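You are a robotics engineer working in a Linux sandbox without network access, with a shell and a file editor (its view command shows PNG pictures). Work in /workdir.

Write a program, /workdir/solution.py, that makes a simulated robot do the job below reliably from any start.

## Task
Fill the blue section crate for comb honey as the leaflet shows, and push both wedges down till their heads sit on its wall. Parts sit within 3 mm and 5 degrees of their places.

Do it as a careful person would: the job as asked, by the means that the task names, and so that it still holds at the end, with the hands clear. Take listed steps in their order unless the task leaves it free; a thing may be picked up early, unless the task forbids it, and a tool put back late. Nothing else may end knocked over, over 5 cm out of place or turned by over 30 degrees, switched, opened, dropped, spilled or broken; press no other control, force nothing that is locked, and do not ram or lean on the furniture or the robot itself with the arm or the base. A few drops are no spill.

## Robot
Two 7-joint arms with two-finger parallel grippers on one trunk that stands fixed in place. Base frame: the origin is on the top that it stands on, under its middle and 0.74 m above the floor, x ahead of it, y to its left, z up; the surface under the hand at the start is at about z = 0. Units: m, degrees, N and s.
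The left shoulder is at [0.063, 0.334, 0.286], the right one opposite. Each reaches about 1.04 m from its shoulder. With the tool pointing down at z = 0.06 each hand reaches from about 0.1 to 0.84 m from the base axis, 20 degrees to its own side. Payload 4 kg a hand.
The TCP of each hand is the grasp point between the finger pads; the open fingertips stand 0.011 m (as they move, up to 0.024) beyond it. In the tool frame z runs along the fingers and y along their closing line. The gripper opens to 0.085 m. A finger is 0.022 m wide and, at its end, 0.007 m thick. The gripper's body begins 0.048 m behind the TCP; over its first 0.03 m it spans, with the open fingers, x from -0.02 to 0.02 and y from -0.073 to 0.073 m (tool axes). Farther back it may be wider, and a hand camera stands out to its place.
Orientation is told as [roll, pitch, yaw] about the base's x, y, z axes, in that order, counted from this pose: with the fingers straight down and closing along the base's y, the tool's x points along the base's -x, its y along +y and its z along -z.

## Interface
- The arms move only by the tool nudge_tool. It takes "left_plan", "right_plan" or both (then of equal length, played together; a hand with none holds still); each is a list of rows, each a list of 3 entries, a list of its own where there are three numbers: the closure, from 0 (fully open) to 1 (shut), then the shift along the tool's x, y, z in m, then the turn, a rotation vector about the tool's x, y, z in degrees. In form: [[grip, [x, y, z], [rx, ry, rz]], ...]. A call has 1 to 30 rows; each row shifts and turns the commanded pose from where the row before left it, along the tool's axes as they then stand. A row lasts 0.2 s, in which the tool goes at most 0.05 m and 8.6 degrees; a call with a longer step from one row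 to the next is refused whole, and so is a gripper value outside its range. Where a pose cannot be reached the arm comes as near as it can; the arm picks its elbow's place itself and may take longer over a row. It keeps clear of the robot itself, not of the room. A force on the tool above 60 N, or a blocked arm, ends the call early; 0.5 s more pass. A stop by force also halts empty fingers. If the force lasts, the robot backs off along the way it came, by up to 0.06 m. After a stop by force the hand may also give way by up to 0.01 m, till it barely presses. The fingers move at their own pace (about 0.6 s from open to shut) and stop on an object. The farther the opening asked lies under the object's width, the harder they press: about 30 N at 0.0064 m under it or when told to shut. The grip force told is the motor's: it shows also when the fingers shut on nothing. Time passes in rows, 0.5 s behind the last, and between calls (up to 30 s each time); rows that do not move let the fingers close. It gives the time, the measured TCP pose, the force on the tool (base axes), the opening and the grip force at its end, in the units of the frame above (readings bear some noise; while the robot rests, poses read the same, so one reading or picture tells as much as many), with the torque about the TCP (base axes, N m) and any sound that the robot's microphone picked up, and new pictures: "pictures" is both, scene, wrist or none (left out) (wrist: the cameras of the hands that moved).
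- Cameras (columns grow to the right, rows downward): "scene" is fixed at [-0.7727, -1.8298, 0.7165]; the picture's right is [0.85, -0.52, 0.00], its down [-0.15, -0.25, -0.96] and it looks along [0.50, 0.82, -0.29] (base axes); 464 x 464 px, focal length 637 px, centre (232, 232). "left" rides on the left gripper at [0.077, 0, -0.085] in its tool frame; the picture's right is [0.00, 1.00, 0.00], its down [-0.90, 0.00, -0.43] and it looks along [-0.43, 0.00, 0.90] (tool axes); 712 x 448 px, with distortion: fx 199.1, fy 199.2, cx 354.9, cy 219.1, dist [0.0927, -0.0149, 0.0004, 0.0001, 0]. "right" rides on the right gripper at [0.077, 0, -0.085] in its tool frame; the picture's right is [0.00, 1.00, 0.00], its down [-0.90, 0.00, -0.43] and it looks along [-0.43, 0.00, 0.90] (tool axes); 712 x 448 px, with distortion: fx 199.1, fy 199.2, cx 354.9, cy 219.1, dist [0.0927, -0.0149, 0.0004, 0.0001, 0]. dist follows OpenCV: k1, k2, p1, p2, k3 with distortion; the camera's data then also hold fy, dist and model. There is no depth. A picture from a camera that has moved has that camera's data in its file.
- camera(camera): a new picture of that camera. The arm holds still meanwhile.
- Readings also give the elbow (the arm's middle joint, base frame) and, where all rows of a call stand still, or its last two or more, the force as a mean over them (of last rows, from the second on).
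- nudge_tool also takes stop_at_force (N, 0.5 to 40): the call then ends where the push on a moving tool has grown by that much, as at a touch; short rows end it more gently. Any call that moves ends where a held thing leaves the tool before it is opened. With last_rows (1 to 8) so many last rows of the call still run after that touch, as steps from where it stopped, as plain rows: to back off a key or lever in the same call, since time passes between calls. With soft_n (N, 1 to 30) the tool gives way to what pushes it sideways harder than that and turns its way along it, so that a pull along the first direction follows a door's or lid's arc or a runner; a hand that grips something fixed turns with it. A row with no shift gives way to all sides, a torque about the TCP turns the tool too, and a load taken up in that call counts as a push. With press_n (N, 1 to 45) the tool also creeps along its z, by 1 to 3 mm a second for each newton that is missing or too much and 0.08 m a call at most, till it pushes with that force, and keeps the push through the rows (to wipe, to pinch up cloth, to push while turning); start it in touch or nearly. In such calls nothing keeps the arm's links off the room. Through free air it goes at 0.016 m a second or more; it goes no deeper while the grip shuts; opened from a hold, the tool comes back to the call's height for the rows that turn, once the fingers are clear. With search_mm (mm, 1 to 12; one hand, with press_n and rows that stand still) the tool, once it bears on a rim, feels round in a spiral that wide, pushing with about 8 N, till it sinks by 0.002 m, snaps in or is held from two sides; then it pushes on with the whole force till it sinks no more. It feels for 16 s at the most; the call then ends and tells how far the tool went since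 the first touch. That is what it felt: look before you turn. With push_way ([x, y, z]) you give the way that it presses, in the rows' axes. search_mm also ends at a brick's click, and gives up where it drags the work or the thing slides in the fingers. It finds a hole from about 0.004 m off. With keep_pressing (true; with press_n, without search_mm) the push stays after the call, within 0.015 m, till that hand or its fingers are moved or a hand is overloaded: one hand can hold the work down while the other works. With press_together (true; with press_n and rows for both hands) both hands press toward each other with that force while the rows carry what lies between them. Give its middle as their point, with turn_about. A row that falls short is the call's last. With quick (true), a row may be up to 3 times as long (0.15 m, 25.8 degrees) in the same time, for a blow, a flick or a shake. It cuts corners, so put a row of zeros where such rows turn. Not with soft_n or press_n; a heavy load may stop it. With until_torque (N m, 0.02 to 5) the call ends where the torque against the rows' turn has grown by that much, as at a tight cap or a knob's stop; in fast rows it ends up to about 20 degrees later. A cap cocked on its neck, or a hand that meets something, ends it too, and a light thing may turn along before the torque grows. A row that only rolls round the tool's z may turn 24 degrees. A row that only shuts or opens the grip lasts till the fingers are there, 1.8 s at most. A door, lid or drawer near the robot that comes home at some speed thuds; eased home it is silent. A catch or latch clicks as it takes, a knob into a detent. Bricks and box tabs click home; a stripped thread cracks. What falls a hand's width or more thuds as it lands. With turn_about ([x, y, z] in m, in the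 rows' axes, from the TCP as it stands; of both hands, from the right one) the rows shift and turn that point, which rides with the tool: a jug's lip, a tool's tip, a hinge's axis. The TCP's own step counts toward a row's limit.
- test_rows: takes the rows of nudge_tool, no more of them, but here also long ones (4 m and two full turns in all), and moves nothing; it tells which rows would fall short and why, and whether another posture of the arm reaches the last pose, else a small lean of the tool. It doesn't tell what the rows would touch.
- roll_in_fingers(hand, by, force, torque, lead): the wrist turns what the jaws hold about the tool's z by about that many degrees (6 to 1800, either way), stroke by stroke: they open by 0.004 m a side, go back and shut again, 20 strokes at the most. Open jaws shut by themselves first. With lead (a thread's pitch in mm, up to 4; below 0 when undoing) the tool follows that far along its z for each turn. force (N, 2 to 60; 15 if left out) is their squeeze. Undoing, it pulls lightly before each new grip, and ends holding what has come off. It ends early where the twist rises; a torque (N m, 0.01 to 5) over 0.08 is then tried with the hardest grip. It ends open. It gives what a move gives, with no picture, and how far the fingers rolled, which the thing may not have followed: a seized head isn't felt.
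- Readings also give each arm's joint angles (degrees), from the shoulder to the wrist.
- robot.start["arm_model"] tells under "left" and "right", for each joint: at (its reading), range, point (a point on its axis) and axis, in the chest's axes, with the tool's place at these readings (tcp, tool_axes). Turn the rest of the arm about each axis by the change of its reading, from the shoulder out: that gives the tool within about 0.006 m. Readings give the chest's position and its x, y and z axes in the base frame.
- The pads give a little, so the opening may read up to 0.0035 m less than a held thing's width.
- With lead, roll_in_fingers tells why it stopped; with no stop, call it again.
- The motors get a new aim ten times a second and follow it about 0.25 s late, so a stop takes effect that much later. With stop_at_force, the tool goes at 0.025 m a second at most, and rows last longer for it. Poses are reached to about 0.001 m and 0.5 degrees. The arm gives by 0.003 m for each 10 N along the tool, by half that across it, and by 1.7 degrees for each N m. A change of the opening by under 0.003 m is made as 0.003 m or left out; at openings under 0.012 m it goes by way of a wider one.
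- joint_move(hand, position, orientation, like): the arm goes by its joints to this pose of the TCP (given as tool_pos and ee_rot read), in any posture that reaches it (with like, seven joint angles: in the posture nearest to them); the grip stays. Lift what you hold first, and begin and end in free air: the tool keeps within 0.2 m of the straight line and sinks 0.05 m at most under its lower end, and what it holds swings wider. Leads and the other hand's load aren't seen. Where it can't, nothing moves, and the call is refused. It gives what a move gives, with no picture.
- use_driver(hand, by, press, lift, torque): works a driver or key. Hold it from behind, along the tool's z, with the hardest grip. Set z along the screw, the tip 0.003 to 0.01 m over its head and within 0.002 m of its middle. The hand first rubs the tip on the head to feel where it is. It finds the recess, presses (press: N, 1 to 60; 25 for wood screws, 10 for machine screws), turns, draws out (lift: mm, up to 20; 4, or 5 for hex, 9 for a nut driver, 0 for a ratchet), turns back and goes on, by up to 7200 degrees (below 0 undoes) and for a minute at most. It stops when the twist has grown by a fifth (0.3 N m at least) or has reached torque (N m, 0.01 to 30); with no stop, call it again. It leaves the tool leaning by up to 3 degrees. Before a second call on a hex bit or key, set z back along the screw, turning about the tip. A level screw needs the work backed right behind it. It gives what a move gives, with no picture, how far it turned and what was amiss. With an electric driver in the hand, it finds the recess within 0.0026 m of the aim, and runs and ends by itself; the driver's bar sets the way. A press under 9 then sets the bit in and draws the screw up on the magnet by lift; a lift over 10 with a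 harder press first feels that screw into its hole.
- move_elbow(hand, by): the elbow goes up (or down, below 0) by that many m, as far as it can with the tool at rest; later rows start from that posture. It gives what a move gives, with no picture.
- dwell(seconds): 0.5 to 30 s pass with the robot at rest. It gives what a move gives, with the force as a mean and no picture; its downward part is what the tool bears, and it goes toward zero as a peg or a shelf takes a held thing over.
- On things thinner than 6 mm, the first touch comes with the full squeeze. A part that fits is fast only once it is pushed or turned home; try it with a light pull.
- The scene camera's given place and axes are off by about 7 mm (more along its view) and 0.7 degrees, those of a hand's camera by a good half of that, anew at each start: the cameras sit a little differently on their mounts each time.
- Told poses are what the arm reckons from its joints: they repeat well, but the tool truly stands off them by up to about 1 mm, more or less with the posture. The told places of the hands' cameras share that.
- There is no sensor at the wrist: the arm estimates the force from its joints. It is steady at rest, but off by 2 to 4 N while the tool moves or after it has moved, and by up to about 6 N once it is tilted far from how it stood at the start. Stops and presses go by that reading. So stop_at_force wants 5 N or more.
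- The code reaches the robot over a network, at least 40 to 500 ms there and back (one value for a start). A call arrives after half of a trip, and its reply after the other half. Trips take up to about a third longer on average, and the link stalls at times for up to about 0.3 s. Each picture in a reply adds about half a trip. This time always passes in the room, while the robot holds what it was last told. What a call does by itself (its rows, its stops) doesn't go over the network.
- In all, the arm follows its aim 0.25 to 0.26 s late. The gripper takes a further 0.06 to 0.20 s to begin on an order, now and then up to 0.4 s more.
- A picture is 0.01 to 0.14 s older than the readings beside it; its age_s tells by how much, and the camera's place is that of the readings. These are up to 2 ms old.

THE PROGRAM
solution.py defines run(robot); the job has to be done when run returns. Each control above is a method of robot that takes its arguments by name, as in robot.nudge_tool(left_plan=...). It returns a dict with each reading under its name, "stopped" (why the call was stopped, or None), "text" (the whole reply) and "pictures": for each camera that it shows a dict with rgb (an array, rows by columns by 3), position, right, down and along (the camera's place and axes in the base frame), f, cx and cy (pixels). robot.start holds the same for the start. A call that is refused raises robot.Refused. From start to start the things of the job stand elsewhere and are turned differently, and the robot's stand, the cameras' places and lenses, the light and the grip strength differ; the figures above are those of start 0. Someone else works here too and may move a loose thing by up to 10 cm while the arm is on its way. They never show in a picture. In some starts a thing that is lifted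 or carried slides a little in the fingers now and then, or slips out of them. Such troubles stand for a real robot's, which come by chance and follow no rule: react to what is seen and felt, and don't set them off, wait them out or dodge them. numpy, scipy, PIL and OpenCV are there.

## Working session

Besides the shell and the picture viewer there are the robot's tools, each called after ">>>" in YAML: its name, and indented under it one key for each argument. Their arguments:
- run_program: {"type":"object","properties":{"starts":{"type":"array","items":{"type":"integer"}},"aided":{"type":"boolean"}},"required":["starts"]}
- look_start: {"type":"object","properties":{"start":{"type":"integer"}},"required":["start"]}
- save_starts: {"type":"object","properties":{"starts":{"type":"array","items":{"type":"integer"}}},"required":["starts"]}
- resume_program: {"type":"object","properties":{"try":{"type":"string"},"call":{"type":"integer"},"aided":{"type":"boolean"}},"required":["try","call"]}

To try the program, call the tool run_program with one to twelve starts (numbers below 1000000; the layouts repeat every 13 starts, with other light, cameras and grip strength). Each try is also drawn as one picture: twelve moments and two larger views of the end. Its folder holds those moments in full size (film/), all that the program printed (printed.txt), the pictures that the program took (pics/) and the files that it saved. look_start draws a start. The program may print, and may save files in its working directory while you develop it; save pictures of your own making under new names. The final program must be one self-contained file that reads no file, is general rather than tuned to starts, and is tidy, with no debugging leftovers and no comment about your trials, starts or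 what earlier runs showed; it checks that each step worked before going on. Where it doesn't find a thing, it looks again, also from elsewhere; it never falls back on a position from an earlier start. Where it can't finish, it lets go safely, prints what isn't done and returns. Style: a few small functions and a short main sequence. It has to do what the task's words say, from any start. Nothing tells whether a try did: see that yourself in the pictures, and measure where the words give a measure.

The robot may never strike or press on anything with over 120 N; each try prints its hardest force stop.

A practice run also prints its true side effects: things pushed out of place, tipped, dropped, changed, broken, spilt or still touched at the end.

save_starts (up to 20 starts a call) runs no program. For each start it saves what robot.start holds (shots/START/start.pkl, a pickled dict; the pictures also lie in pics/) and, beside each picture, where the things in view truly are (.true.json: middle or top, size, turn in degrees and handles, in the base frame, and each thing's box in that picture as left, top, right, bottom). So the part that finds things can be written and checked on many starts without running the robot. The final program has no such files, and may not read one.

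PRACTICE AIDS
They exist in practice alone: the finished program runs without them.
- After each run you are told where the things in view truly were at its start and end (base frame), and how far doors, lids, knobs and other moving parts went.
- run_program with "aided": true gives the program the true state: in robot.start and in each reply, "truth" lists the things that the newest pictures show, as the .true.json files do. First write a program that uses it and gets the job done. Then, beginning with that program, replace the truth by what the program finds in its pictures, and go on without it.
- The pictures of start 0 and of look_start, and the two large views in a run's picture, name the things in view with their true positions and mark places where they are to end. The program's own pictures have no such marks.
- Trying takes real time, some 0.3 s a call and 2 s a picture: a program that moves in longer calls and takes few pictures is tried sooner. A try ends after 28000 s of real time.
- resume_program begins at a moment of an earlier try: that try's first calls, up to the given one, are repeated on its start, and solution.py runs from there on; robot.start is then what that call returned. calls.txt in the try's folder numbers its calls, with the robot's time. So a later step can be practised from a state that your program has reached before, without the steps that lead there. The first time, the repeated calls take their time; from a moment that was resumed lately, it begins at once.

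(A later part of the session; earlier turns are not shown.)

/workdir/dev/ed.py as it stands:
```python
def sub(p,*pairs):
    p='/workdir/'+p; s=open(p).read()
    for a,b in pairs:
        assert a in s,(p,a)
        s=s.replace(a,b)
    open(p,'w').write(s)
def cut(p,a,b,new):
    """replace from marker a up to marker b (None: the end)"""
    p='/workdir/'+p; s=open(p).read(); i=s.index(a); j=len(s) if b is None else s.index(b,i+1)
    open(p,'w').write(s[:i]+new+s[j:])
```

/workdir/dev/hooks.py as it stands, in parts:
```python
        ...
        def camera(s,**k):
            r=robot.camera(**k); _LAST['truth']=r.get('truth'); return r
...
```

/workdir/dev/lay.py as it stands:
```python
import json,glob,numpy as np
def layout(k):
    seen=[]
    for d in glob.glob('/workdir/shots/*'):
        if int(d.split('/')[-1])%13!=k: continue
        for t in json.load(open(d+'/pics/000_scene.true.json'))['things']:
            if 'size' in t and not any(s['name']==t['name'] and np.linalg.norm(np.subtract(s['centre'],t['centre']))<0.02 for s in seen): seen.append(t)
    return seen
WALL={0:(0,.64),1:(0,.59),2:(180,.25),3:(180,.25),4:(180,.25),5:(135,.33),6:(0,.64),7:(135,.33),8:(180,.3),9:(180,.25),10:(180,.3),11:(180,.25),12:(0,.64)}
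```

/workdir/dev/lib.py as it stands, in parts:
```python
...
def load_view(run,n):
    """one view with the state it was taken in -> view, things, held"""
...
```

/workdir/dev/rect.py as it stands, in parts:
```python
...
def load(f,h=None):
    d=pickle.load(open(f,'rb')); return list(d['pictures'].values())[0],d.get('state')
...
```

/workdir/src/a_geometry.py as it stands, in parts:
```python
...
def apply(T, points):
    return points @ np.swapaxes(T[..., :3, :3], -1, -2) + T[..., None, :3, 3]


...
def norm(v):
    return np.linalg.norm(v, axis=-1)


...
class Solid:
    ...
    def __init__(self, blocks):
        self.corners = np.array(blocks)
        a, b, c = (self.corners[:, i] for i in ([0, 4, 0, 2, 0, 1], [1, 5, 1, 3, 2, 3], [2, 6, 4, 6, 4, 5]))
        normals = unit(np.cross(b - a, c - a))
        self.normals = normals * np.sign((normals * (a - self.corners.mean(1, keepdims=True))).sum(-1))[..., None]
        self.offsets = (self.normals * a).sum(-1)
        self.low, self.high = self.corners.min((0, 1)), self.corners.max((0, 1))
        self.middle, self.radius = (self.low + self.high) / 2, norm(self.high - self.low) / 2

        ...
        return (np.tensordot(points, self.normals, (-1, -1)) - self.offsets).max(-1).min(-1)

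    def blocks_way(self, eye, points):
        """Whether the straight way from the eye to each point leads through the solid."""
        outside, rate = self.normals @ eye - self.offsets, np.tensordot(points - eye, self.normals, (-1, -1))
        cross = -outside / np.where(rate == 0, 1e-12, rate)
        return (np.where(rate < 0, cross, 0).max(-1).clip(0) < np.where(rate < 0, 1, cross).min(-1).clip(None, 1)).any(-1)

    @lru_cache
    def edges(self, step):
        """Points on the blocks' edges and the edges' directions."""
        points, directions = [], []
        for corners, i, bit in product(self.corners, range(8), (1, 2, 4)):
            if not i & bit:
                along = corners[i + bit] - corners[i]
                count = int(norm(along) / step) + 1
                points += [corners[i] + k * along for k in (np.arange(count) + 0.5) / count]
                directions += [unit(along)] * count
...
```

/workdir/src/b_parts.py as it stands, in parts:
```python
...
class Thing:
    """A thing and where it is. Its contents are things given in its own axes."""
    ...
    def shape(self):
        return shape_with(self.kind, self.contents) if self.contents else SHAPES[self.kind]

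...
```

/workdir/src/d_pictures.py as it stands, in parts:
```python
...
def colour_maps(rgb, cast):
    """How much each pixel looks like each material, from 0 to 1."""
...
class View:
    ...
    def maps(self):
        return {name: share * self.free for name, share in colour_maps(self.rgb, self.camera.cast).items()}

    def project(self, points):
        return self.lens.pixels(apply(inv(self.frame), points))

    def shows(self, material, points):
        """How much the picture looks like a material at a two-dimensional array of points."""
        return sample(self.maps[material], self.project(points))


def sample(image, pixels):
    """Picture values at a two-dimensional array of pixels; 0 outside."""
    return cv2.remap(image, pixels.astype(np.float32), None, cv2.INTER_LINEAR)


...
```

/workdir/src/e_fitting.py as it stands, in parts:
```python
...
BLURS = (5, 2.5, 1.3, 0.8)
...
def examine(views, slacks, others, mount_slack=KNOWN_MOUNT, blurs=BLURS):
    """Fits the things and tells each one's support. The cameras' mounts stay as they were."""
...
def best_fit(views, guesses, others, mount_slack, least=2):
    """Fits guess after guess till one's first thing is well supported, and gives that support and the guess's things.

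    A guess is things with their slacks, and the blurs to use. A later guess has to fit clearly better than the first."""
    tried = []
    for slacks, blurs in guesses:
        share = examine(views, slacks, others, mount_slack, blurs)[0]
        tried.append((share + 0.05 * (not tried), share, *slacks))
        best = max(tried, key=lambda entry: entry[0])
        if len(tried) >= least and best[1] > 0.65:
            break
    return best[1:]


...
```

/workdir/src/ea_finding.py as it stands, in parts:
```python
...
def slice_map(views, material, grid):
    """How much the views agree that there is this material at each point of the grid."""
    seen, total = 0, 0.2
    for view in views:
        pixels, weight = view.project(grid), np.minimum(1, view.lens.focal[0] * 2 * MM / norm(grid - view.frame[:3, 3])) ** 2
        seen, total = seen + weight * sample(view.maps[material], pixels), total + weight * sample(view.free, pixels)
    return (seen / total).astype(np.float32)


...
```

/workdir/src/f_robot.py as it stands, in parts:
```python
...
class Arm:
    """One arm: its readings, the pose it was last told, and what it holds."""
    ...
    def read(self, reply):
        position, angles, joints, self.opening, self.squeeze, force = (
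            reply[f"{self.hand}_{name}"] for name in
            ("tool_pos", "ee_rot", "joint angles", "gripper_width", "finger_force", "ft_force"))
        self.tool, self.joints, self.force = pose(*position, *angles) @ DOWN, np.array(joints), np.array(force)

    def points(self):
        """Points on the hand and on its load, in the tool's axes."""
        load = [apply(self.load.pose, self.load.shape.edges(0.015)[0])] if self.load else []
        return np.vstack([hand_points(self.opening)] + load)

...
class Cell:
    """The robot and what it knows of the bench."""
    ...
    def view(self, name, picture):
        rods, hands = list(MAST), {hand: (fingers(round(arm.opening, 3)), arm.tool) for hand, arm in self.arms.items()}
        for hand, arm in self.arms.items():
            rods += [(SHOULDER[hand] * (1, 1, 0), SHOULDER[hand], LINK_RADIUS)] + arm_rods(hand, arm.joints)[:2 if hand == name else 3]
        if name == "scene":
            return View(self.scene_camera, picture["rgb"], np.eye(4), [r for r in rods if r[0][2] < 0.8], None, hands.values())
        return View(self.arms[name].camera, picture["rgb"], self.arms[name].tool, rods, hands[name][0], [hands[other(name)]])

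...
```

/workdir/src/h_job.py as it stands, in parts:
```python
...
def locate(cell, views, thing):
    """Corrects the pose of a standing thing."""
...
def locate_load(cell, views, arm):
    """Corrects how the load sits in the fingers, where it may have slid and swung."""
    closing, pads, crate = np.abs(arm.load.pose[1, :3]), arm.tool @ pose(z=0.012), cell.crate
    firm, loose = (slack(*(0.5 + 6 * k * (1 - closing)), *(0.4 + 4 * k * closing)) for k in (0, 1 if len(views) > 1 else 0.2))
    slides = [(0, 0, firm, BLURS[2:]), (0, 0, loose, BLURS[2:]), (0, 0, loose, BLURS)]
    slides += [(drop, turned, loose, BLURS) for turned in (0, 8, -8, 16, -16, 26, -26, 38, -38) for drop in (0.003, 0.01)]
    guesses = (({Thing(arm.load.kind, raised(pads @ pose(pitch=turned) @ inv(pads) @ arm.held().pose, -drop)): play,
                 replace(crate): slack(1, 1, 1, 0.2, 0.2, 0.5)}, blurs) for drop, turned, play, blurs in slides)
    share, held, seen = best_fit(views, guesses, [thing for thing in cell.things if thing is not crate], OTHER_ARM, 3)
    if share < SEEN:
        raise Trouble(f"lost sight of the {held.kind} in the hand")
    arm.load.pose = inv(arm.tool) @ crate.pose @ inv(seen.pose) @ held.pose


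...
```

```bash
cd /workdir; cat runs/016_start33/printed.txt | wc; ls -l --time-style=full-iso runs/016_start33 | tail -4; ls -l --time-style=full-iso runs/016_start33/log.txt runs/016_start40/log.txt; grep -o 'real [0-9]*' runs/016_start33/log.txt runs/016_start12/log.txt runs/016_start40/log.txt| tr '\n' ' '; sed -n '/^\[9[3-9][0-9]\]/p' runs/016_start12/log.txt | cut -c1-170 | tail -30
```

```text
      0       0       0
-rw-r--r-- 1 agent agent  971747 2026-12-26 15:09:05.551548153 +0000 v064.pkl
-rw-r--r-- 1 agent agent  971747 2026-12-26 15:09:07.475548234 +0000 v065.pkl
-rw-r--r-- 1 agent agent  971614 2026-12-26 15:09:48.511549965 +0000 v066.pkl
-rw-r--r-- 1 agent agent  971614 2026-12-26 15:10:02.875550571 +0000 v067.pkl
-rw-r--r-- 1 agent agent 16814 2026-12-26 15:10:24.599551487 +0000 runs/016_start33/log.txt
-rw-r--r-- 1 agent agent 47113 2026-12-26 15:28:42.031597775 +0000 runs/016_start40/log.txt
runs/016_start33/log.txt:real 214 runs/016_start33/log.txt:real 367 runs/016_start33/log.txt:real 514 runs/016_start33/log.txt:real 668 runs/016_start12/log.txt:real 177 runs/016_start12/log.txt:real 409 runs/016_start12/log.txt:real 645 runs/016_start12/log.txt:real 943 runs/016_start12/log.txt:real 1379 runs/016_start12/log.txt:real 1614 runs/016_start12/log.txt:real 1876 runs/016_start12/log.txt:real 2077 runs/016_start12/log.txt:real 2237 runs/016_start12/log.txt:real 2354 runs/016_start40/log.txt:real 157 runs/016_start40/log.txt:real 374 runs/016_start40/log.txt:real 672 runs/016_start40/log.txt:real 1084 runs/016_start40/log.txt:real 1241 runs/016_start40/log.txt:real 1362 runs/016_start40/log.txt:real 1500 runs/016_start40/log.txt:real 1661 [942]   v117+ cra 0.58 moved -0.2 0.0 0.2 -0.1 -0.0 0.0
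[942]   v117+ cra 0.58 moved -0.2 0.1 0.2 -0.1 -0.0 0.0
[942]   v117+ cra 0.58 moved -0.2 -8.0 0.2 -0.0 -0.0 0.0
[942]   v117+ cra 0.58 moved -0.2 8.0 0.2 -0.0 0.0 0.0
[942]   v117+ cra 0.56 moved -5.1 -0.2 0.2 -0.0 -0.1 -0.1
[942]   v117+ cra 0.58 moved 7.8 0.0 0.2 -0.1 -0.0 0.0
[942]   v117+ sec 0.71 at -57.4 -30.8 124.8 8.2 0.2 0.1 moved 0.1 0.0 0.0 -0.2 -0.3 0.0 | cra 0.58 
[942]   v117+ sec 0.71 at -57.4 -30.8 124.8 8.2 0.2 0.2 moved 0.3 0.0 0.1 -0.2 -0.3 0.1 | cra 0.58 
[942]   v117+ sec 0.71 at -57.5 -30.8 124.8 8.2 0.2 0.1 moved 0.3 0.0 0.1 -0.2 -0.3 0.0 | cra 0.58 
[942]   misfit 1.1: 0.1 0.5 -0.7 0.2 0.2 0.1
[950]   feel True off -0.0 -0.8 0.2 -0.2 0.0 0.4 F [-1.4  1.3 -1. ]
[952]   v119+ cra 0.51 moved -0.1 0.1 -0.1 -0.1 0.0 0.1
[952]   v119+ cra 0.50 moved 0.7 0.8 -0.5 -0.1 0.2 1.1
[952]   v119+ cra 0.50 moved 0.7 -7.2 -0.5 -0.1 0.2 1.1
[952]   v119+ cra 0.50 moved 0.7 8.8 -0.5 -0.1 0.2 1.1
[952]   v119+ cra 0.49 moved -4.8 -0.1 0.0 -0.0 -0.1 -0.0
[952]   v119+ cra 0.50 moved 8.7 0.8 -0.5 -0.1 0.2 1.1
[952]   v119+ sec 0.74 at -57.5 -26.5 86.1 8.2 0.0 -0.4 moved 0.0 -0.0 -0.0 0.0 -0.0 -0.1 | cra 0.51 
[952]   v119+ sec 0.74 at -57.5 -26.5 86.0 8.2 0.1 -0.4 moved 0.0 -0.0 -0.1 0.0 -0.0 -0.1 | cra 0.51 
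[952]   v119+ sec 0.74 at -57.5 -26.5 86.1 8.2 0.0 -0.4 moved 0.0 -0.0 -0.0 0.1 -0.0 -0.1 | cra 0.51 
[952]   misfit 1.4: 0.0 -0.6 0.3 0.2 0.0 -0.4
[970]   feel True off -0.2 0.2 0.7 0.1 -0.3 -0.2 F [-2.7  1.3 -1. ]
[972]   v121+ cra 0.48 moved 0.5 0.1 -0.1 -0.0 0.2 0.4
[972]   v121+ cra 0.47 moved 1.1 0.7 -0.4 -0.1 0.4 1.2
[972]   v121+ cra 0.48 moved 0.9 -7.6 -0.2 -0.0 0.2 0.8
[972]   v121+ cra 0.47 moved 1.1 8.6 -0.4 -0.1 0.4 1.1
[972]   v121+ cra 0.48 moved -2.8 -0.3 0.1 0.0 0.0 0.0
[972]   v121+ cra 0.48 moved 8.3 0.1 -0.1 -0.0 0.1 0.3
[972] TROUBLE the crate isn't where it was
[988]   feel True off -0.7 -0.5 -0.3 -0.0 0.1 0.0 F [-3.   0.8 -2. ]
```

View /workdir/runs/016_start33/film.png

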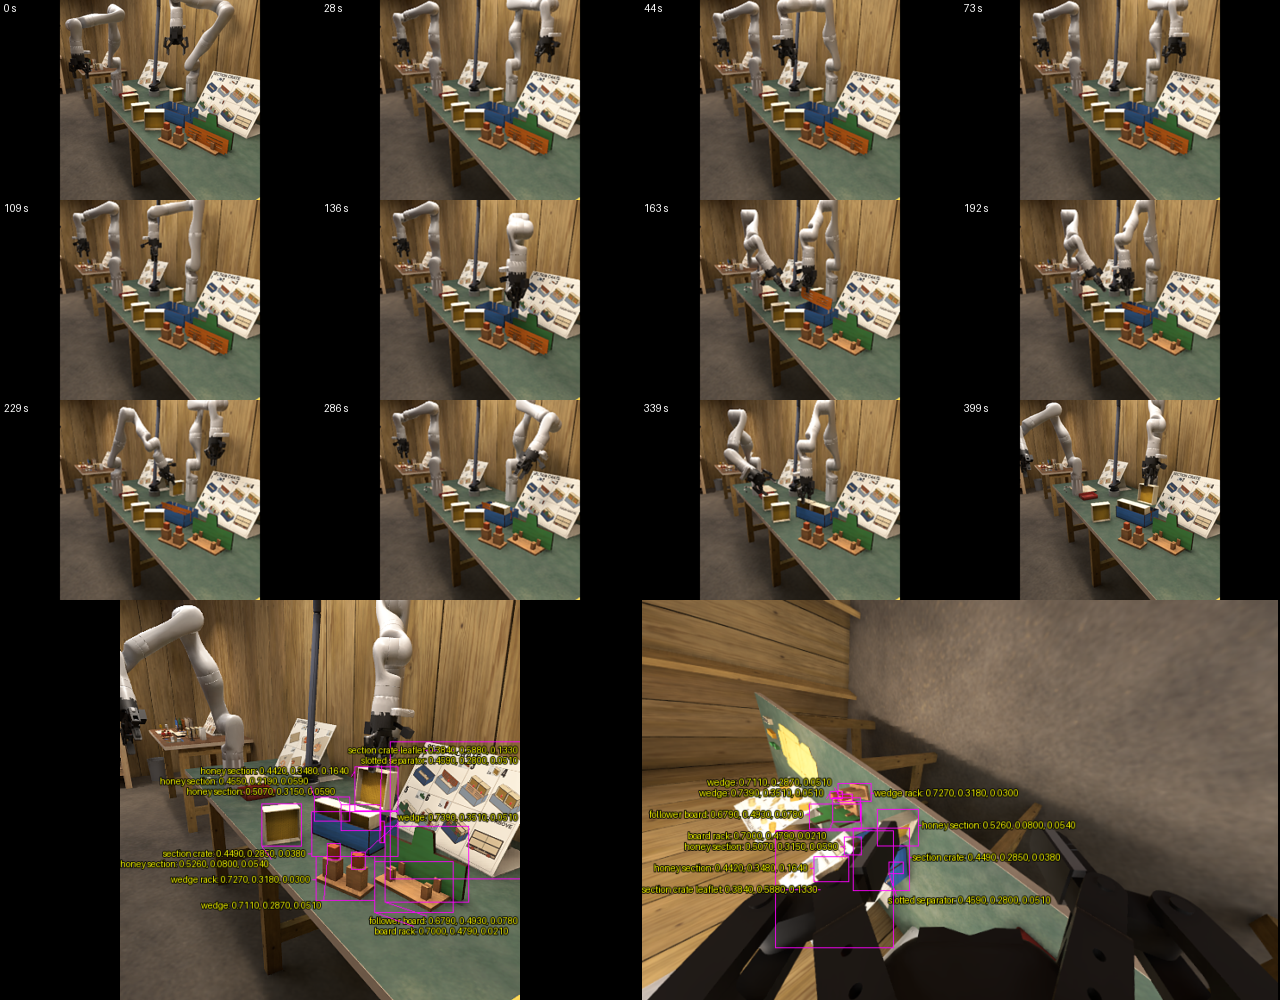

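```bash
free -m; cat /sys/fs/cgroup/memory.max /sys/fs/cgroup/memory.peak /sys/fs/cgroup/memory.events 2>&1; dmesg 2>/dev/null | tail -5; nproc; ulimit -a | grep -i -E 'mem|time'
```

```text
               total        used        free      shared  buff/cache   available
Mem:            3984         383        3275          13         560        3601
Swap:              0           0           0
cat: /sys/fs/cgroup/memory.max: No such file or directory
cat: /sys/fs/cgroup/memory.peak: No such file or directory
cat: /sys/fs/cgroup/memory.events: No such file or directory
2
real-time non-blocking time  (microseconds, -R) unlimited
max locked memory           (kbytes, -l) 8192
max memory size             (kbytes, -m) unlimited
real-time priority                  (-r) 0
cpu time                   (seconds, -t) unlimited
virtual memory              (kbytes, -v) unlimited
```

```bash
cd /workdir; f(){ awk -v a=$2 -v b=$3 '{t=substr($1,2)+0} t>=a&&t<=b' runs/$1/log.txt | grep -E 'PLAN|misfit|feel|STOP|travel|grip' | cut -c1-190; }; f 016_start29 150 250; echo; f 016_start17 284 420
```

```text
[150] PLAN a section of the back row [-0.054  0.037] right effort 15.8 part [ 0.293 -0.518  0.   ] grasp [-0.055  0.     0.109] z [ 0.643  0.    -0.766] x [-0.766  0.    -0.643] real 311
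[181]   travel left [-90.  -1.  -0. 102.  -0.  80.   0.] off [13. -0. 13.  0.  0.  0. -0.]
[182]   grip 59.0 -> 59.0 0.1N
[184]   travel right [-24.  38.   0.  82.  11.  98.  15.] off [ 0.  0.  1. -0. -0. -0.  0.]
[189]   feel True off 0.0 -0.2 0.2 -0.1 -0.0 -0.0 F [ 0.3 -1.2  3.5]
[192]   feel True off -0.4 -0.0 0.7 -0.2 0.1 -0.0 F [ 1.1 -0.8  2. ]
[194]   grip 40.0 -> 47.9 24.5N
[197]   feel True off -0.1 0.4 -0.4 0.0 0.1 -0.0 F [-0.6 -0.2 -0.9]
[202]   travel right [-71.   9.   0. 128. -13.  82. -14.] off [ 1. -0.  1.  0.  0.  0.  1.]
[203]   grip 85.0 -> 85.3 0.0N
[210]   travel left [ 45.  51.  -0.  78. -72.  75.  32.] off [-2.  0. -3.  0.  2. -1. -0.]
[211]   misfit 1.6: -0.2 -0.2 0.4 0.1 0.3 0.8
[213]   feel True off -0.5 -0.1 0.5 -0.2 -0.1 0.4 F [ 0.6  2.4 -0.2]
[214]   misfit 1.3: 0.7 0.9 -0.1 0.5 0.1 0.1
[218]   feel True off -0.4 0.2 0.6 0.0 0.1 -0.2 F [-0.4  1.2  1.5]
[219]   misfit 1.1: 0.3 -0.1 -0.2 -0.3 0.2 0.3
[222]   feel True off -0.1 0.3 0.3 0.1 0.1 0.0 F [0.1 0.8 1.7]
[223]   misfit 1.5: -0.0 1.1 -0.1 -0.2 0.0 -0.1
[227]   feel True off -0.1 0.2 1.4 0.2 0.2 0.2 F [0.2 1.4 0.6]
[228]   misfit 13.4: 8.5 0.5 5.3 0.1 -5.5 -0.1
[237]   feel True off -0.3 0.2 -0.3 0.0 -0.3 -0.1 F [ 0.   1.4 -2.7]
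[238]   misfit 2.0: 1.0 1.1 0.1 0.1 -0.3 0.4
[240]   feel True off 0.5 0.1 0.3 -0.4 0.1 0.3 F [-0.1  1.9 -2.2]
[241]   misfit 1.0: -0.3 0.7 -0.4 0.5 0.1 -0.0
[245]   feel True off 0.1 0.0 -0.4 0.0 -0.0 -0.1 F [1.8 2.  0.9]
[246]   misfit 0.7: -0.6 -0.3 0.0 -0.3 -0.0 -0.1
[249]   feel True off -0.1 0.5 0.2 0.2 -0.1 -0.1 F [0.2 0.7 0.4]
[250]   misfit 2.1: 0.1 1.3 0.1 -0.3 -0.0 -0.1

[284] PLAN a section of the back row [-0.054  0.037] right effort 8.1 part [ 0.068 -0.468  0.   ] grasp [-0.053  0.     0.11 ] z [ 0.5    0.    -0.866] x [-0.866  0.    -0.5  ] real 580
[306]   travel left [-90.  -1.  -0. 102.  -0.  80.   0.] off [ 8. -0.  9.  0.  0. -0. -0.]
[307]   grip 59.0 -> 58.7 0.1N
[316]   travel right [-98.  14.   0. 117.  -4.  79.  -7.] off [ 2.  0.  3.  0. -0.  0.  1.]
[321]   feel True off -1.0 0.3 0.4 0.2 -0.2 -0.3 F [-0.8  0.6  0.3]
[325]   feel True off 1.1 0.6 0.8 -0.0 -0.3 0.2 F [-0.9 -0.1 -0.9]
[327]   grip 40.0 -> 48.0 34.0N
[330]   feel True off -0.5 -0.1 -0.5 0.0 0.3 0.0 F [-0.8  0.  -2.2]
[336]   travel right [-66.   7.  -0. 122. -11.  79. -17.] off [-2.  0. -2.  0.  0. -0. -0.]
[337]   grip 85.0 -> 85.3 0.0N
[346]   travel left [ 48.  56.  -0.  66. -72.  75.  24.] off [-1.  0. -2.  0.  1. -1.  0.]
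[347]   misfit 10.1: 2.6 0.5 -1.5 0.6 3.3 0.1
[351]   feel True off -0.6 -0.2 -0.4 -0.2 0.2 -0.0 F [-0.8  0.9 -0.6]
[352]   misfit 1.1: -0.5 0.5 0.1 0.3 0.2 0.4
[357]   feel True off 0.6 0.3 -0.2 0.2 -0.2 0.1 F [-1.3  0.2 -0.2]
[358]   misfit 1.0: 0.1 -0.4 0.6 -0.3 -0.2 -0.1
[362]   feel True off 0.2 0.0 0.0 -0.2 -0.3 -0.2 F [-2.3  0.1  0.1]
[363]   misfit 1.8: 0.4 1.0 0.0 -0.1 -0.8 0.1
[368]   feel True off 0.0 -1.1 -0.5 -0.1 -0.1 0.1 F [-1.4  0.  -0.6]
[370]   misfit 5.4: 1.8 -0.4 2.7 0.1 -2.2 0.2
[387]   feel True off 0.0 0.5 0.2 0.0 0.0 0.2 F [-1.2 -0.1 -0.6]
[388]   misfit 2.5: -0.5 2.2 -0.5 0.2 0.1 -0.2
[391]   feel True off -0.2 -0.2 0.3 -0.2 0.0 0.3 F [-2.1  0.5  0. ]
[392]   misfit 0.9: -0.1 -0.1 0.3 0.3 0.1 -0.1
[398]   feel True off 0.8 -1.3 0.1 0.0 0.0 -0.5 F [-0.7  0.1 -0.4]
[399]   misfit 2.0: -0.4 -1.5 -0.1 -0.5 0.0 0.4
[403]   feel True off 0.0 0.5 0.2 -0.1 0.1 0.0 F [-1.2  0.5 -0.3]
[410]   misfit 1.2: -0.2 1.1 -0.2 0.1 0.1 -0.0
[416]   feel True off 0.7 0.4 0.4 0.1 -0.1 -0.2 F [-1.3 -0.6  0. ]
[417]   misfit 2.3: -1.9 -0.8 -0.4 -0.2 -0.1 0.2
```

```bash
cd /workdir; f(){ awk -v a=$2 -v b=$3 '{t=substr($1,2)+0} t>=a&&t<=b' runs/$1/log.txt | grep -E "$4" | cut -c1-190; }; f 016_start18 70 150 . | awk '!/ cra [0-9.]+ moved/'; echo; tail -28 runs/016_start18/log.txt | cut -c1-200 | grep -v 'v[0-9]'
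```

```text
[70]   travel right [-90.  -1.  -0. 102.  -0.  80.  -0.] off [10. -0. 10.  0.  0.  0.  0.]
[70]   stock: crate [0.586 0.179 0.001] 44 | section [0.384 0.251 0.001] 70 | section [0.507 0.349 0.001] 131 | section [ 0.418 -0.049  0.001] 71 | section [0.35  0.064 0.001] 43 | separator
[70] PLAN the separator [0.    0.011] left effort 2.7 part [0.627 0.498 0.012] grasp [0.06  0.    0.071] z [ 0.  0. -1.] x [-1.  0.  0.] real 152
[88]   grip 14.0 -> 13.7 0.1N
[96]   travel left [-20.  51.   0.  48.   0.  81. 141.] off [-1.  0. -3.  0.  2. -0. -1.]
[98]   v12 sep 0.73 moved -1.0 0.5 -0.0 -0.0 0.0 -0.1
[98]   v12 sep 0.73 moved -0.9 0.5 -0.0 -0.0 0.0 -0.1
[102]   feel True off 0.9 -0.2 0.3 -0.1 -0.1 -0.1 F [ 3.5 -2.2 -0.1]
[103]   v13 sep 0.75 moved 0.5 -0.2 -0.3 0.0 0.0 -0.0
[103]   v13 sep 0.75 moved 0.5 -0.2 -0.3 0.0 0.0 -0.0
[106]   feel True off 0.7 0.2 0.4 0.3 0.3 0.3 F [ 1.9 -1.2 -0.7]
[107]   grip -5.0 -> 2.9 38.2N
[110]   feel True off 0.4 0.7 -0.5 -0.0 0.0 0.1 F [ 0.  -0.9 -0.6]
[116]   travel left [ 10.  41.  -0.  70.   0.  69. 126.] off [-1.  0. -2.  0.  2. -0. -1.]
[116]   grip 85.0 -> 85.2 0.0N
[122]   travel right [ 10.  55.   0.  70. -62.  91. -68.] off [-1.  0. -1. -0.  1. -1. -0.]
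[124]   v14+ sep 0.80 at 0.7 11.1 109.3 -0.2 -0.3 0.2 moved 0.4 -0.4 -0.5 0.1 -0.1 0.1 | cra 0.80 
[124]   v14+ sep 0.80 at 0.8 11.2 109.3 -0.1 -0.4 0.1 moved 0.9 -0.4 -1.1 0.1 -0.1 0.0 | cra 0.80 
[124]   v14+ sep 0.80 at 0.9 11.2 109.2 -0.1 -0.3 0.2 moved 0.9 -0.4 -1.2 0.1 -0.1 0.0 | cra 0.80 
[124]   misfit 1.5: 0.7 0.1 -0.7 -0.2 -0.3 0.2
[126]   feel True off -0.0 0.4 -0.2 0.1 0.2 -0.2 F [-0.1 -0.1 -1.8]
[127]   v16+ sep 0.80 at -0.2 11.2 110.4 -0.1 0.1 0.1 moved -0.1 -0.0 -0.2 0.0 -0.1 -0.0 | cra 0.80 
[127]   v16+ sep 0.80 at -0.1 11.2 110.4 -0.1 0.1 0.1 moved -0.1 -0.0 -0.4 0.1 -0.1 -0.0 | cra 0.80 
[127]   v16+ sep 0.80 at -0.1 11.2 110.4 -0.1 0.1 0.1 moved -0.1 -0.0 -0.4 0.1 -0.1 -0.0 | cra 0.80 
[127]   misfit 0.7: -0.2 0.2 0.4 -0.1 0.1 0.1
[131]   feel True off 0.2 -0.1 0.5 -0.3 0.0 0.2 F [ 0.  -1.2 -1.2]
[132]   v18+ sep 0.80 at 0.8 10.2 79.0 -0.5 -0.0 -0.1 moved 0.4 -0.3 -0.7 -0.5 -0.0 -0.0 | cra 0.73 
[132]   v18+ sep 0.80 at 1.2 10.4 78.6 -0.4 -0.1 -0.1 moved 1.1 -0.3 -1.6 -0.4 -0.0 -0.0 | cra 0.73 
[132]   v18+ sep 0.79 at -0.3 11.0 80.6 0.2 0.1 -0.1 moved -0.0 -0.0 -0.3 -0.0 0.1 0.0 | cra 0.82 
[132]   misfit 2.3: 0.8 -0.8 -2.0 -0.5 -0.0 -0.1
[135]   feel True off 0.4 -0.6 -0.1 -0.0 -0.3 0.1 F [ 0.9 -1.1 -1.3]
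[136]   v20+ sep 0.78 at -1.0 11.1 82.8 0.3 -0.1 -0.3 moved -0.5 0.1 1.1 0.3 0.1 -0.2 | cra 0.78 
[136]   v20+ sep 0.77 at -1.3 11.4 82.6 0.5 -0.1 -0.1 moved -1.4 0.1 2.1 0.5 0.2 -0.1 | cra 0.81 
[136]   v20+ sep 0.77 at -1.3 11.5 82.6 0.5 -0.1 -0.1 moved -1.4 0.1 2.0 0.5 0.2 -0.1 | cra 0.81 
[136]   misfit 2.5: -1.0 0.1 1.8 0.3 -0.1 -0.3
[141]   feel True off -0.1 0.2 0.4 0.2 0.2 -0.1 F [-0.6 -0.8 -0.6]
[142]   v22+ sep 0.68 at -4.6 9.1 39.1 1.0 3.2 0.1 moved -0.7 -0.5 0.6 1.1 0.1 0.2 | cra 0.77 
[142]   v22+ sep 0.67 at -5.2 8.9 39.4 0.9 3.3 0.2 moved -2.1 -0.6 1.3 1.1 0.2 0.3 | cra 0.79 
[142]   v22+ sep 0.70 at -3.2 10.8 37.4 0.1 3.1 0.0 moved -0.3 0.2 -0.3 0.3 0.0 0.1 | cra 0.81 
[142]   misfit 4.1: -1.6 -1.9 1.0 1.0 0.2 0.2
[148]   feel True off 0.1 -0.2 -0.2 0.0 0.1 -0.2 F [-0.3  0.7 -2.4]
[149]   v24+ sep 0.73 at -0.4 11.2 108.7 0.5 -0.1 0.3 moved -0.0 0.5 -0.5 0.4 -0.2 0.1 | cra 0.79 
[149]   v24+ sep 0.73 at -0.2 11.2 108.8 0.5 -0.1 0.2 moved 0.2 0.5 -1.1 0.4 -0.2 0.1 | cra 0.79 
[149]   v24+ sep 0.80 at 1.3 12.4 107.9 -0.6 -0.1 0.0 moved 1.5 1.0 -1.7 -0.7 -0.2 -0.1 | cra 0.80 
[149]   misfit 3.3: 1.3 1.4 -2.1 -0.6 -0.1 0.0

[1229] SEATED wedge -0.4 0.9 -1.2 0.1 0.0 0.0
[1244]   travel right [-90.  -1.  -0. 102.  -0.  80.  -0.] off [12. -0. 12.  0.  0.  0.  0.]
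[1246]   grip 0.0 -> 0.0 35.3N
[1248]   travel left [  25.   40.    0.   67.   -0.   73. -128.] off [ 1. -0.  1.  0. -1. -0.  1.]
[1255]   feel True off 0.2 0.0 0.7 0.1 0.1 -0.2 F [-0.1  0.1 -0.9]
[1259]   feel True off -0.7 0.9 -7.4 -0.1 0.2 0.2 F [-2.   2.9 10.9]
[1263]   grip 0.0 -> 0.0 35.5N
[1265]   travel left [  13.   49.    0.   48.   -0.   82. -116.] off [-0.  0. -1. -0.  1.  0. -0.]
[1271]   feel True off 0.1 0.2 -0.5 0.1 0.1 0.1 F [ 0.3  1.2 -1.1]
[1274]   feel True off -0.4 0.4 -8.1 -0.0 0.1 0.1 F [-5.3  1.1 11.7]
[1284]   travel left [ -0.   8.   0. 107.   0.  45.   0.] off [-3.  0. -2. -0.  0. -0. -0.]
[1289]   travel left [30. 21. -0. 86.  0. 73.  0.] off [-0.  0. -0. -0.  0.  0.  0.]
[1295]   travel left [-30.  -1.   0. 102.   0.  80.   0.] off [ 4. -0.  4.  0.  0.  0.  0.]
[1302]   travel right [ 30.   6.  -0. 100.   0.  55.  -0.] off [-4.  0. -4. -0.  1. -0. -1.]
[1306]   travel right [ 60.   6.  -0. 100.  -0.  55.   0.] off [-3.  0. -3. -0.  1.  0. -0.]
[1318]   travel right [-90.  -1.  -0. 102.  -0.  80.  -0.] off [16. -0. 16.  1.  0. -0.  0.]
[1318] UNSEATED separator -0.2 0.1 7.6 0.1 -0.0 -0.1
[1318] SEATED section -0.0 -0.8 -0.3 -0.0 -0.1 0.0
[1318] SEATED section 1.0 -1.3 -0.4 -0.1 -0.0 -0.3
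[1318] SEATED section -0.2 0.2 -0.6 0.2 -0.1 0.1
[1318] SEATED section 0.9 0.5 -0.5 0.4 -0.0 0.0
[1318] SEATED follower -0.4 0.3 -0.5 0.2 -0.0 -0.0
[1318] SEATED wedge 0.1 0.9 -0.8 0.1 -0.1 0.3
[1318] SEATED wedge -0.4 0.9 -0.8 0.0 -0.1 0.2
```

```bash
cd /workdir; cat dev/t_load.py; cat > dev/t_hand.py <<'EOF'
# replays the looks of insertions; jumps of the load's pose from look to look tell the fit's noise
exec(open('/workdir/dev/lib.py').read())
from multiprocessing import Pool
import os,time
cv2.setNumThreads(1)
def pairs(run):
    out=[];cur=[];prev=None
    for f in sorted(glob.glob(f'/workdir/runs/{run}/v*.pkl')):
        d=pickle.load(open(f,'rb')); h=[h for h,a in d['arms'].items() if a['load']]; n=int(f[-7:-4])
        if not h or d['name']=='scene':
            if cur: out.append(cur); cur=[]
        elif d['name']==h[0]: cur.append([n])
        elif cur: cur[-1].append(n)
    return [(run,c) for c in out+[cur] if c]
def one(a):
    run,looks=a; res=[]; cell=None
    for ns in looks:
        L=[load_view(run,n) for n in ns]; views=[l[0] for l in L]; a=views[0].d['arms'][views[0].name]
        if cell is None:
            cell=Cell.__new__(Cell); cell.things=L[0][1]; arm=Arm.__new__(Arm); arm.load=Thing(*a['load']); cell.arms={0:arm}
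        arm.tool=a['tool']; before=arm.load.pose; c=arm.load.shape.corners.reshape(-1,3)
        try: locate(cell,views,cell.crate); locate_load(cell,views,arm); j=norm(apply(before,c)-apply(arm.load.pose,c)).max()*1000
        except Trouble: j=-1
        res.append(j)
    return run,looks[0][0],arm.load.kind,res
if os.environ.get('V'): exec(open(os.environ['V']).read())
if __name__=='__main__':
    if not os.path.exists('/tmp/pairs.pkl'): pickle.dump([p for r in sys.argv[1:] for p in pairs(r)],open('/tmp/pairs.pkl','wb'))
    t0=time.time()
    with Pool(2) as p: R=p.map(one,pickle.load(open('/tmp/pairs.pkl','rb')),1)
    pickle.dump(R,open(os.environ.get('V','/tmp/base')+'.out','wb'))
    for k in ('separator','section','follower','wedge'):
        j=np.array([x for r in R if r[2]==k for x in r[3][1:]]); print(k,len(j),'lost',(j<0).sum(),'pct 50/75/90/97',np.percentile(j,[50,75,90,97]).round(2),'>2mm',(j>2).sum())
    print(round(time.time()-t0),'s')
EOF
OMP_NUM_THREADS=1 python dev/t_hand.py 016_start14 016_start18 016_start19 016_start21 016_start25 016_start40 016_start22
```

```text
# replays the looks at held parts; error of the estimate against the truth, in the crate's axes
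exec(open('/workdir/dev/lib.py').read())
from multiprocessing import Pool
cv2.setNumThreads(1)
_ex=examine; SH=[]
def examine(*a,**k):
    r=_ex(*a,**k); SH.append(r[0]); return r
def truth_of(d,kind,near):
    ts=[t for t in d['truth'] or () if K.get(t['name'])==kind]
    return min(ts,key=lambda t:norm(t['centre']-near)) if ts else None
def one(run):
    out=[]; n=3; N=len(glob.glob(f'/workdir/runs/{run}/v*.pkl')); load=None
    while n<N:
        d=pickle.load(open(f'/workdir/runs/{run}/v{n:03d}.pkl','rb'))
        if not d['arms'][d['name']]['load']: n+=1; load=None; continue
        v,things,held=load_view(run,n); views=[v]; n+=1
        if n<N:
            d2=pickle.load(open(f'/workdir/runs/{run}/v{n:03d}.pkl','rb'))
            if d2['name']!=d['name'] and d2['t']==d['t']: views.append(load_view(run,n)[0]); n+=1
        a=d['arms'][d['name']]
        if load is None:
            load=Thing(held.kind,aligned(a['load'][1],np.array([0,1.,0]),np.zeros(3))); load.pose[1,3]=0; out.append(f'\n{run[4:]} {held.kind[:3]}')
        arm=NS(tool=a['tool'],load=load); arm.held=lambda:Thing(load.kind,arm.tool@load.pose)
        cell=NS(things=things,crate=next(t for t in things if t.kind=='crate'),arms={0:arm},packed=[])
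        C0=cell.crate.pose; cell.packed=[t for t in things if t.kind!='crate' and (np.abs(between(C0,t.pose)[:2])<(0.11,0.066)).all()]
        try:
            locate(cell,views,cell.crate); SH.clear(); locate_load(cell,views,arm)
        except Trouble as e: out.append(f'v{v.n}:{e}'); continue
        W=arm.held().pose; mid=apply(W,load.shape.middle[None])[0]; cm=apply(cell.crate.pose,np.array([[0,0,.0375]]))[0]
        t=truth_of(d,load.kind,mid) or truth_of(views[-1].d,load.kind,mid); c=truth_of(d,'crate',cm)
        if not t or not c: out.append('?'); continue
        e=((mid-cm)-(np.array(t['centre'])-c['centre']))@cell.crate.pose[:3,:3]*1000
        z=apply(W,load.shape.corners.reshape(-1,3))[:,2]; dt=np.degrees(np.arccos(min(W[2,2],1)))-t['tilt']
        out.append(f"{max(SH)*100:.0f}({e[0]:.0f},{e[1]:.0f},{e[2]:.0f};{dt:.0f})".replace('-0','0')+('*%d'%v.n if np.abs(e).max()>1.9 or abs(dt)>1.6 else ''))
    return ' '.join(out)
runs=[g.split('/')[-1] for a in sys.argv[1:] for g in sorted(glob.glob(f'/workdir/runs/{a}*'))]
with Pool(2) as p:
    for l in p.map(one,runs): print(l,end='')
separator 47 lost 0 pct 50/75/90/97 [0.46 0.89 3.34 4.1 ] >2mm 10
section 148 lost 0 pct 50/75/90/97 [0.46 0.61 0.83 1.18] >2mm 2
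follower 35 lost 0 pct 50/75/90/97 [0.43 0.58 0.86 1.06] >2mm 0
wedge 42 lost 0 pct 50/75/90/97 [0.51 0.89 1.69 4.52] >2mm 3
505 s
```

```bash
cd /workdir; cat > /tmp/s.py <<'EOF'
import pickle,sys
for r in pickle.load(open(sys.argv[1],'rb')):
    if r[2] in('separator','wedge'): print(r[0][4:],r[1],r[2][:3],' '.join(f'{x:.1f}' for x in r[3]),end=' | ')
print()
EOF
python /tmp/s.py /tmp/base.out; python - <<'EOF'
import pickle
p=pickle.load(open('/tmp/pairs.pkl','rb')); R=pickle.load(open('/tmp/base.out','rb')); pickle.dump(p,open('/tmp/pairs_all.pkl','wb'))
pickle.dump([a for a,r in zip(p,R) if r[2] in('separator','wedge')],open('/tmp/pairs.pkl','wb'))
EOF
sed -i "s/j=np.array(\[x for r in R if r\[2\]==k for x in r\[3\]\[1:\]\])/j=np.array([x for r in R if r[2]==k for x in r[3][1:]] or [0])/" dev/t_hand.py
cat > /tmp/vA.py <<'EOF'
def best_fit(views, guesses, others, mount_slack, least=2):
    tried = []
    for slacks, blurs in guesses:
        shares = examine(views, slacks, others, mount_slack, blurs)
        tried.append((sum(shares) + 0.05 * (not tried), shares[0], *slacks))
        best = max(tried, key=lambda entry: entry[0])
        if len(tried) >= least and best[1] > 0.65:
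            break
    return best[1:]
import inspect
exec(open('/workdir/src/h_job.py').read().replace("slides = [(0, 0, firm, BLURS[2:]),","slides = [(0, 0, firm, BLURS),"))
EOF
V=/tmp/vA.py OMP_NUM_THREADS=1 python dev/t_hand.py; python /tmp/s.py /tmp/vA.py.out
```

```text
start14 14 sep 9.1 0.2 0.9 0.9 0.5 0.3 | start14 113 wed 0.8 0.6 0.3 0.3 | start14 125 wed 1.2 0.5 1.2 5.1 | start18 14 sep 1.6 0.5 2.6 2.9 4.1 4.1 3.3 3.4 0.3 2.9 2.3 3.6 4.3 | start18 51 sep 1.8 0.4 0.5 1.0 0.5 0.8 | start18 147 wed 1.3 0.1 0.9 1.6 | start18 159 wed 1.0 0.3 0.4 0.5 | start19 14 sep 0.7 0.3 0.2 0.5 0.2 0.4 | start19 110 wed 1.4 0.5 0.5 2.5 | start19 122 wed 3.1 0.4 0.5 0.3 | start21 14 sep 0.6 0.6 0.5 0.5 0.4 0.4 | start21 110 wed 0.3 0.2 0.4 1.7 | start21 122 wed 1.2 0.9 1.3 5.4 | start25 14 sep 0.9 0.3 0.4 0.3 0.3 0.2 | start25 110 wed 1.6 0.4 0.4 0.9 | start25 122 wed 2.4 0.3 0.5 0.6 | start40 14 sep 1.0 0.7 0.5 0.6 0.4 0.5 | start40 105 wed 0.9 0.4 0.4 0.4 | start40 117 wed 0.8 0.5 1.3 0.9 | start22 14 sep 2.6 0.4 0.3 0.3 0.5 0.4 | start22 125 wed 0.8 0.6 1.2 0.5 | start22 137 wed 1.3 0.4 0.8 1.8 | 
separator 47 lost 0 pct 50/75/90/97 [0.44 0.6  0.86 0.94] >2mm 0
section 1 lost 0 pct 50/75/90/97 [0. 0. 0. 0.] >2mm 0
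follower 1 lost 0 pct 50/75/90/97 [0. 0. 0. 0.] >2mm 0
wedge 42 lost 0 pct 50/75/90/97 [0.53 0.87 1.4  4.51] >2mm 2
288 s
start14 14 sep 9.1 0.2 0.9 0.9 0.5 0.4 | start14 113 wed 0.7 0.7 0.3 0.3 | start14 125 wed 1.2 0.5 1.2 5.4 | start18 14 sep 1.6 0.5 0.9 0.7 0.2 0.4 0.7 0.8 0.2 1.0 0.8 0.4 0.3 | start18 51 sep 1.8 0.5 0.5 1.0 0.6 0.9 | start18 147 wed 1.3 0.1 0.9 1.5 | start18 159 wed 1.0 0.4 0.4 1.1 | start19 14 sep 0.7 0.3 0.2 0.4 0.2 0.4 | start19 110 wed 1.4 0.5 0.5 0.7 | start19 122 wed 3.1 0.4 0.5 0.3 | start21 14 sep 0.6 0.6 0.5 0.4 0.3 0.4 | start21 110 wed 0.3 0.3 0.4 1.7 | start21 122 wed 1.2 0.9 1.3 5.4 | start25 14 sep 0.9 0.3 0.5 0.3 0.4 0.2 | start25 110 wed 1.6 0.4 0.5 1.0 | start25 122 wed 2.3 0.3 0.6 0.6 | start40 14 sep 1.0 0.7 0.4 0.6 0.4 0.4 | start40 105 wed 0.8 0.4 0.4 0.4 | start40 117 wed 0.8 0.8 1.2 0.5 | start22 14 sep 2.6 0.4 0.3 0.3 0.5 0.3 | start22 125 wed 0.8 0.6 1.4 0.4 | start22 137 wed 1.2 0.5 0.8 0.7 | 
```

```bash
cd /workdir; cat > /tmp/e.py <<'EOF'
exec(open('/workdir/dev/ed.py').read())
sub('src/e_fitting.py',
("""        share = examine(views, slacks, others, mount_slack, blurs)[0]
        tried.append((share + 0.05 * (not tried), share, *slacks))
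""","""        shares = examine(views, slacks, others, mount_slack, blurs)
        tried.append((sum(shares) + 0.05 * (not tried), shares[0], *slacks))
"""))
sub('src/h_job.py',("slides = [(0, 0, firm, BLURS[2:]),","slides = [(0, 0, firm, BLURS),"))
EOF
python /tmp/e.py; cat > /tmp/p.py <<'EOF'
__name__='x'
exec(open('/workdir/dev/t_hand.py').read())
import cProfile,pstats,resource
P=pickle.load(open('/tmp/pairs.pkl','rb'))
cProfile.run('print(one(P[1]),one(P[0]))','/tmp/prof'); pstats.Stats('/tmp/prof').sort_stats('tottime').print_stats(14)
print(resource.getrusage(0).ru_maxrss/1000)
EOF
OMP_NUM_THREADS=1 python /tmp/p.py | cut -c1-150 | tail -26
```

```text
('016_start14', 113, 'wedge', [np.float64(0.7308901418910501), np.float64(0.7000171241524945), np.float64(0.2585462093060503), np.float64(0.2869608418
Sat Dec 26 15:59:58 2026    /tmp/prof

         1438562 function calls (1438540 primitive calls) in 17.020 seconds

   Ordered by: internal time
   List reduced from 288 to 14 due to restriction <14>

   ncalls  tottime  percall  cumtime  percall filename:lineno(function)
    55891    9.823    0.000    9.823    0.000 {method 'reduce' of 'numpy.ufunc' objects}
     5868    1.396    0.000    7.220    0.001 /workdir/src/a_geometry.py:106(blocks_way)
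      680    0.632    0.001   14.603    0.021 /workdir/src/e_fitting.py:29(__init__)
     4237    0.606    0.000    0.737    0.000 /workdir/src/e_fitting.py:59(pull)
     4015    0.455    0.000    0.455    0.000 {remap}
     5848    0.323    0.000    1.066    0.000 /workdir/src/a_geometry.py:74(rod_distance)
      712    0.286    0.000    4.057    0.006 /workdir/src/a_geometry.py:102(distance)
     3348    0.284    0.000    0.405    0.000 /workdir/src/d_pictures.py:45(pixels)
       20    0.197    0.010    1.230    0.062 /workdir/src/d_pictures.py:72(__init__)
    21224    0.194    0.000    0.244    0.000 /workdir/src/a_geometry.py:52(apply)
      680    0.171    0.000    8.327    0.012 /workdir/src/e_fitting.py:15(in_sight)
       50    0.149    0.003   12.375    0.247 /workdir/src/e_fitting.py:66(fit)


181.576
```

```bash
cd /workdir; cat > /tmp/e.py <<'EOF'
exec(open('/workdir/dev/ed.py').read())
cut('src/a_geometry.py',"        self.normals = normals","    @lru_cache\n    def edges",'''        normals *= np.sign((normals * (a - self.corners.mean(1, keepdims=True))).sum(-1))[..., None]
        self.planes = np.dstack([normals, -(normals * a).sum(-1)]).swapaxes(0, 1).reshape(-1, 4).astype(np.float32)
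        self.low, self.high = self.corners.min((0, 1)), self.corners.max((0, 1))
        self.middle, self.radius = (self.low + self.high) / 2, norm(self.high - self.low) / 2

    def heights(self, points):
        """How far points lie outside the faces, by face, block and point."""
        heights = self.planes[:, :3] @ points.reshape(-1, 3).T.astype(np.float32) + self.planes[:, 3:]
        return heights.reshape(6, len(self.corners), -1)

    def distance(self, points):
        """Distance of points from the nearest block's outermost face; below 0 inside."""
        return self.heights(points).max(0).min(0).reshape(points.shape[:-1])

    def blocks_way(self, eye, points):
        """Whether the straight way from the eye to each point leads through the solid."""
        outside = self.heights(eye)
        rate = self.heights(points) - outside
        cross, inward = -outside / (rate + 1e-12), rate < 0
        return ((cross * inward).max(0).clip(0) < np.where(inward, 1, cross).min(0).clip(None, 1)).any(0)

''')
sub('src/d_pictures.py',
("return {name: share * self.free for name, share in colour_maps(self.rgb, self.camera.cast).items()}","return {name: np.uint8(255 * share * self.free) for name, share in colour_maps(self.rgb, self.camera.cast).items()}"),
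("return sample(self.maps[material], self.project(points))","return sample(self.maps[material], self.project(points)) / np.float32(255)"))
sub('src/ea_finding.py',("seen + weight * sample(view.maps[material], pixels),","seen + weight * sample(view.maps[material], pixels) / 255,"))
EOF
python /tmp/e.py; grep -n 'normals\|offsets\|\.maps' src/*.py | cut -c1-120;  OMP_NUM_THREADS=1 python /tmp/p.py | cut -c1-150 | tail -26 | head -16
```

```text
src/a_geometry.py:96:        normals = unit(np.cross(b - a, c - a))
src/a_geometry.py:97:        normals *= np.sign((normals * (a - self.corners.mean(1, keepdims=True))).sum(-1))[..., None
src/a_geometry.py:98:        self.planes = np.dstack([normals, -(normals * a).sum(-1)]).swapaxes(0, 1).reshape(-1, 4).as
src/d_pictures.py:97:        return sample(self.maps[material], self.project(points)) / np.float32(255)
src/d_pictures.py:139:        del view.maps
src/e_fitting.py:57:        self.offsets = steps[2:-2] + 0.25 * (after - before) / np.maximum(2 * here - before - after,
src/e_fitting.py:61:        fits = self.strength * np.exp(-0.5 * ((self.offsets - (self.rates @ motion)[:, None]) / blur
src/e_fitting.py:63:        return (fits * self.offsets).sum(1) / (total + 1e-9), total / (total + 0.15) * self.weight
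src/ea_finding.py:15:        seen, total = seen + weight * sample(view.maps[material], pixels) / 255, total + weight * s
src/g_planning.py:71:    for turned, width, depth, offsets in HOLDS[kind]:
src/g_planning.py:72:        for offset, tilt, side, deep in product(offsets, range(-70, 71, 10), (0, 180), (depth, 0.01
('016_start14', 113, 'wedge', [np.float64(0.7308901418910501), np.float64(0.7000171241524945), np.float64(0.2585462093060503), np.float64(0.2869608418
Sat Dec 26 16:00:18 2026    /tmp/prof

         1318762 function calls (1318740 primitive calls) in 7.449 seconds

   Ordered by: internal time
   List reduced from 281 to 14 due to restriction <14>

   ncalls  tottime  percall  cumtime  percall filename:lineno(function)
    55891    1.475    0.000    1.475    0.000 {method 'reduce' of 'numpy.ufunc' objects}
     5868    0.758    0.000    1.305    0.000 /workdir/src/a_geometry.py:111(blocks_way)
      680    0.634    0.001    5.517    0.008 /workdir/src/e_fitting.py:29(__init__)
     4237    0.614    0.000    0.751    0.000 /workdir/src/e_fitting.py:59(pull)
    12448    0.498    0.000    0.534    0.000 /workdir/src/a_geometry.py:102(heights)
     4015    0.444    0.000    0.444    0.000 {remap}
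     5848    0.323    0.000    1.088    0.000 /workdir/src/a_geometry.py:74(rod_distance)
```

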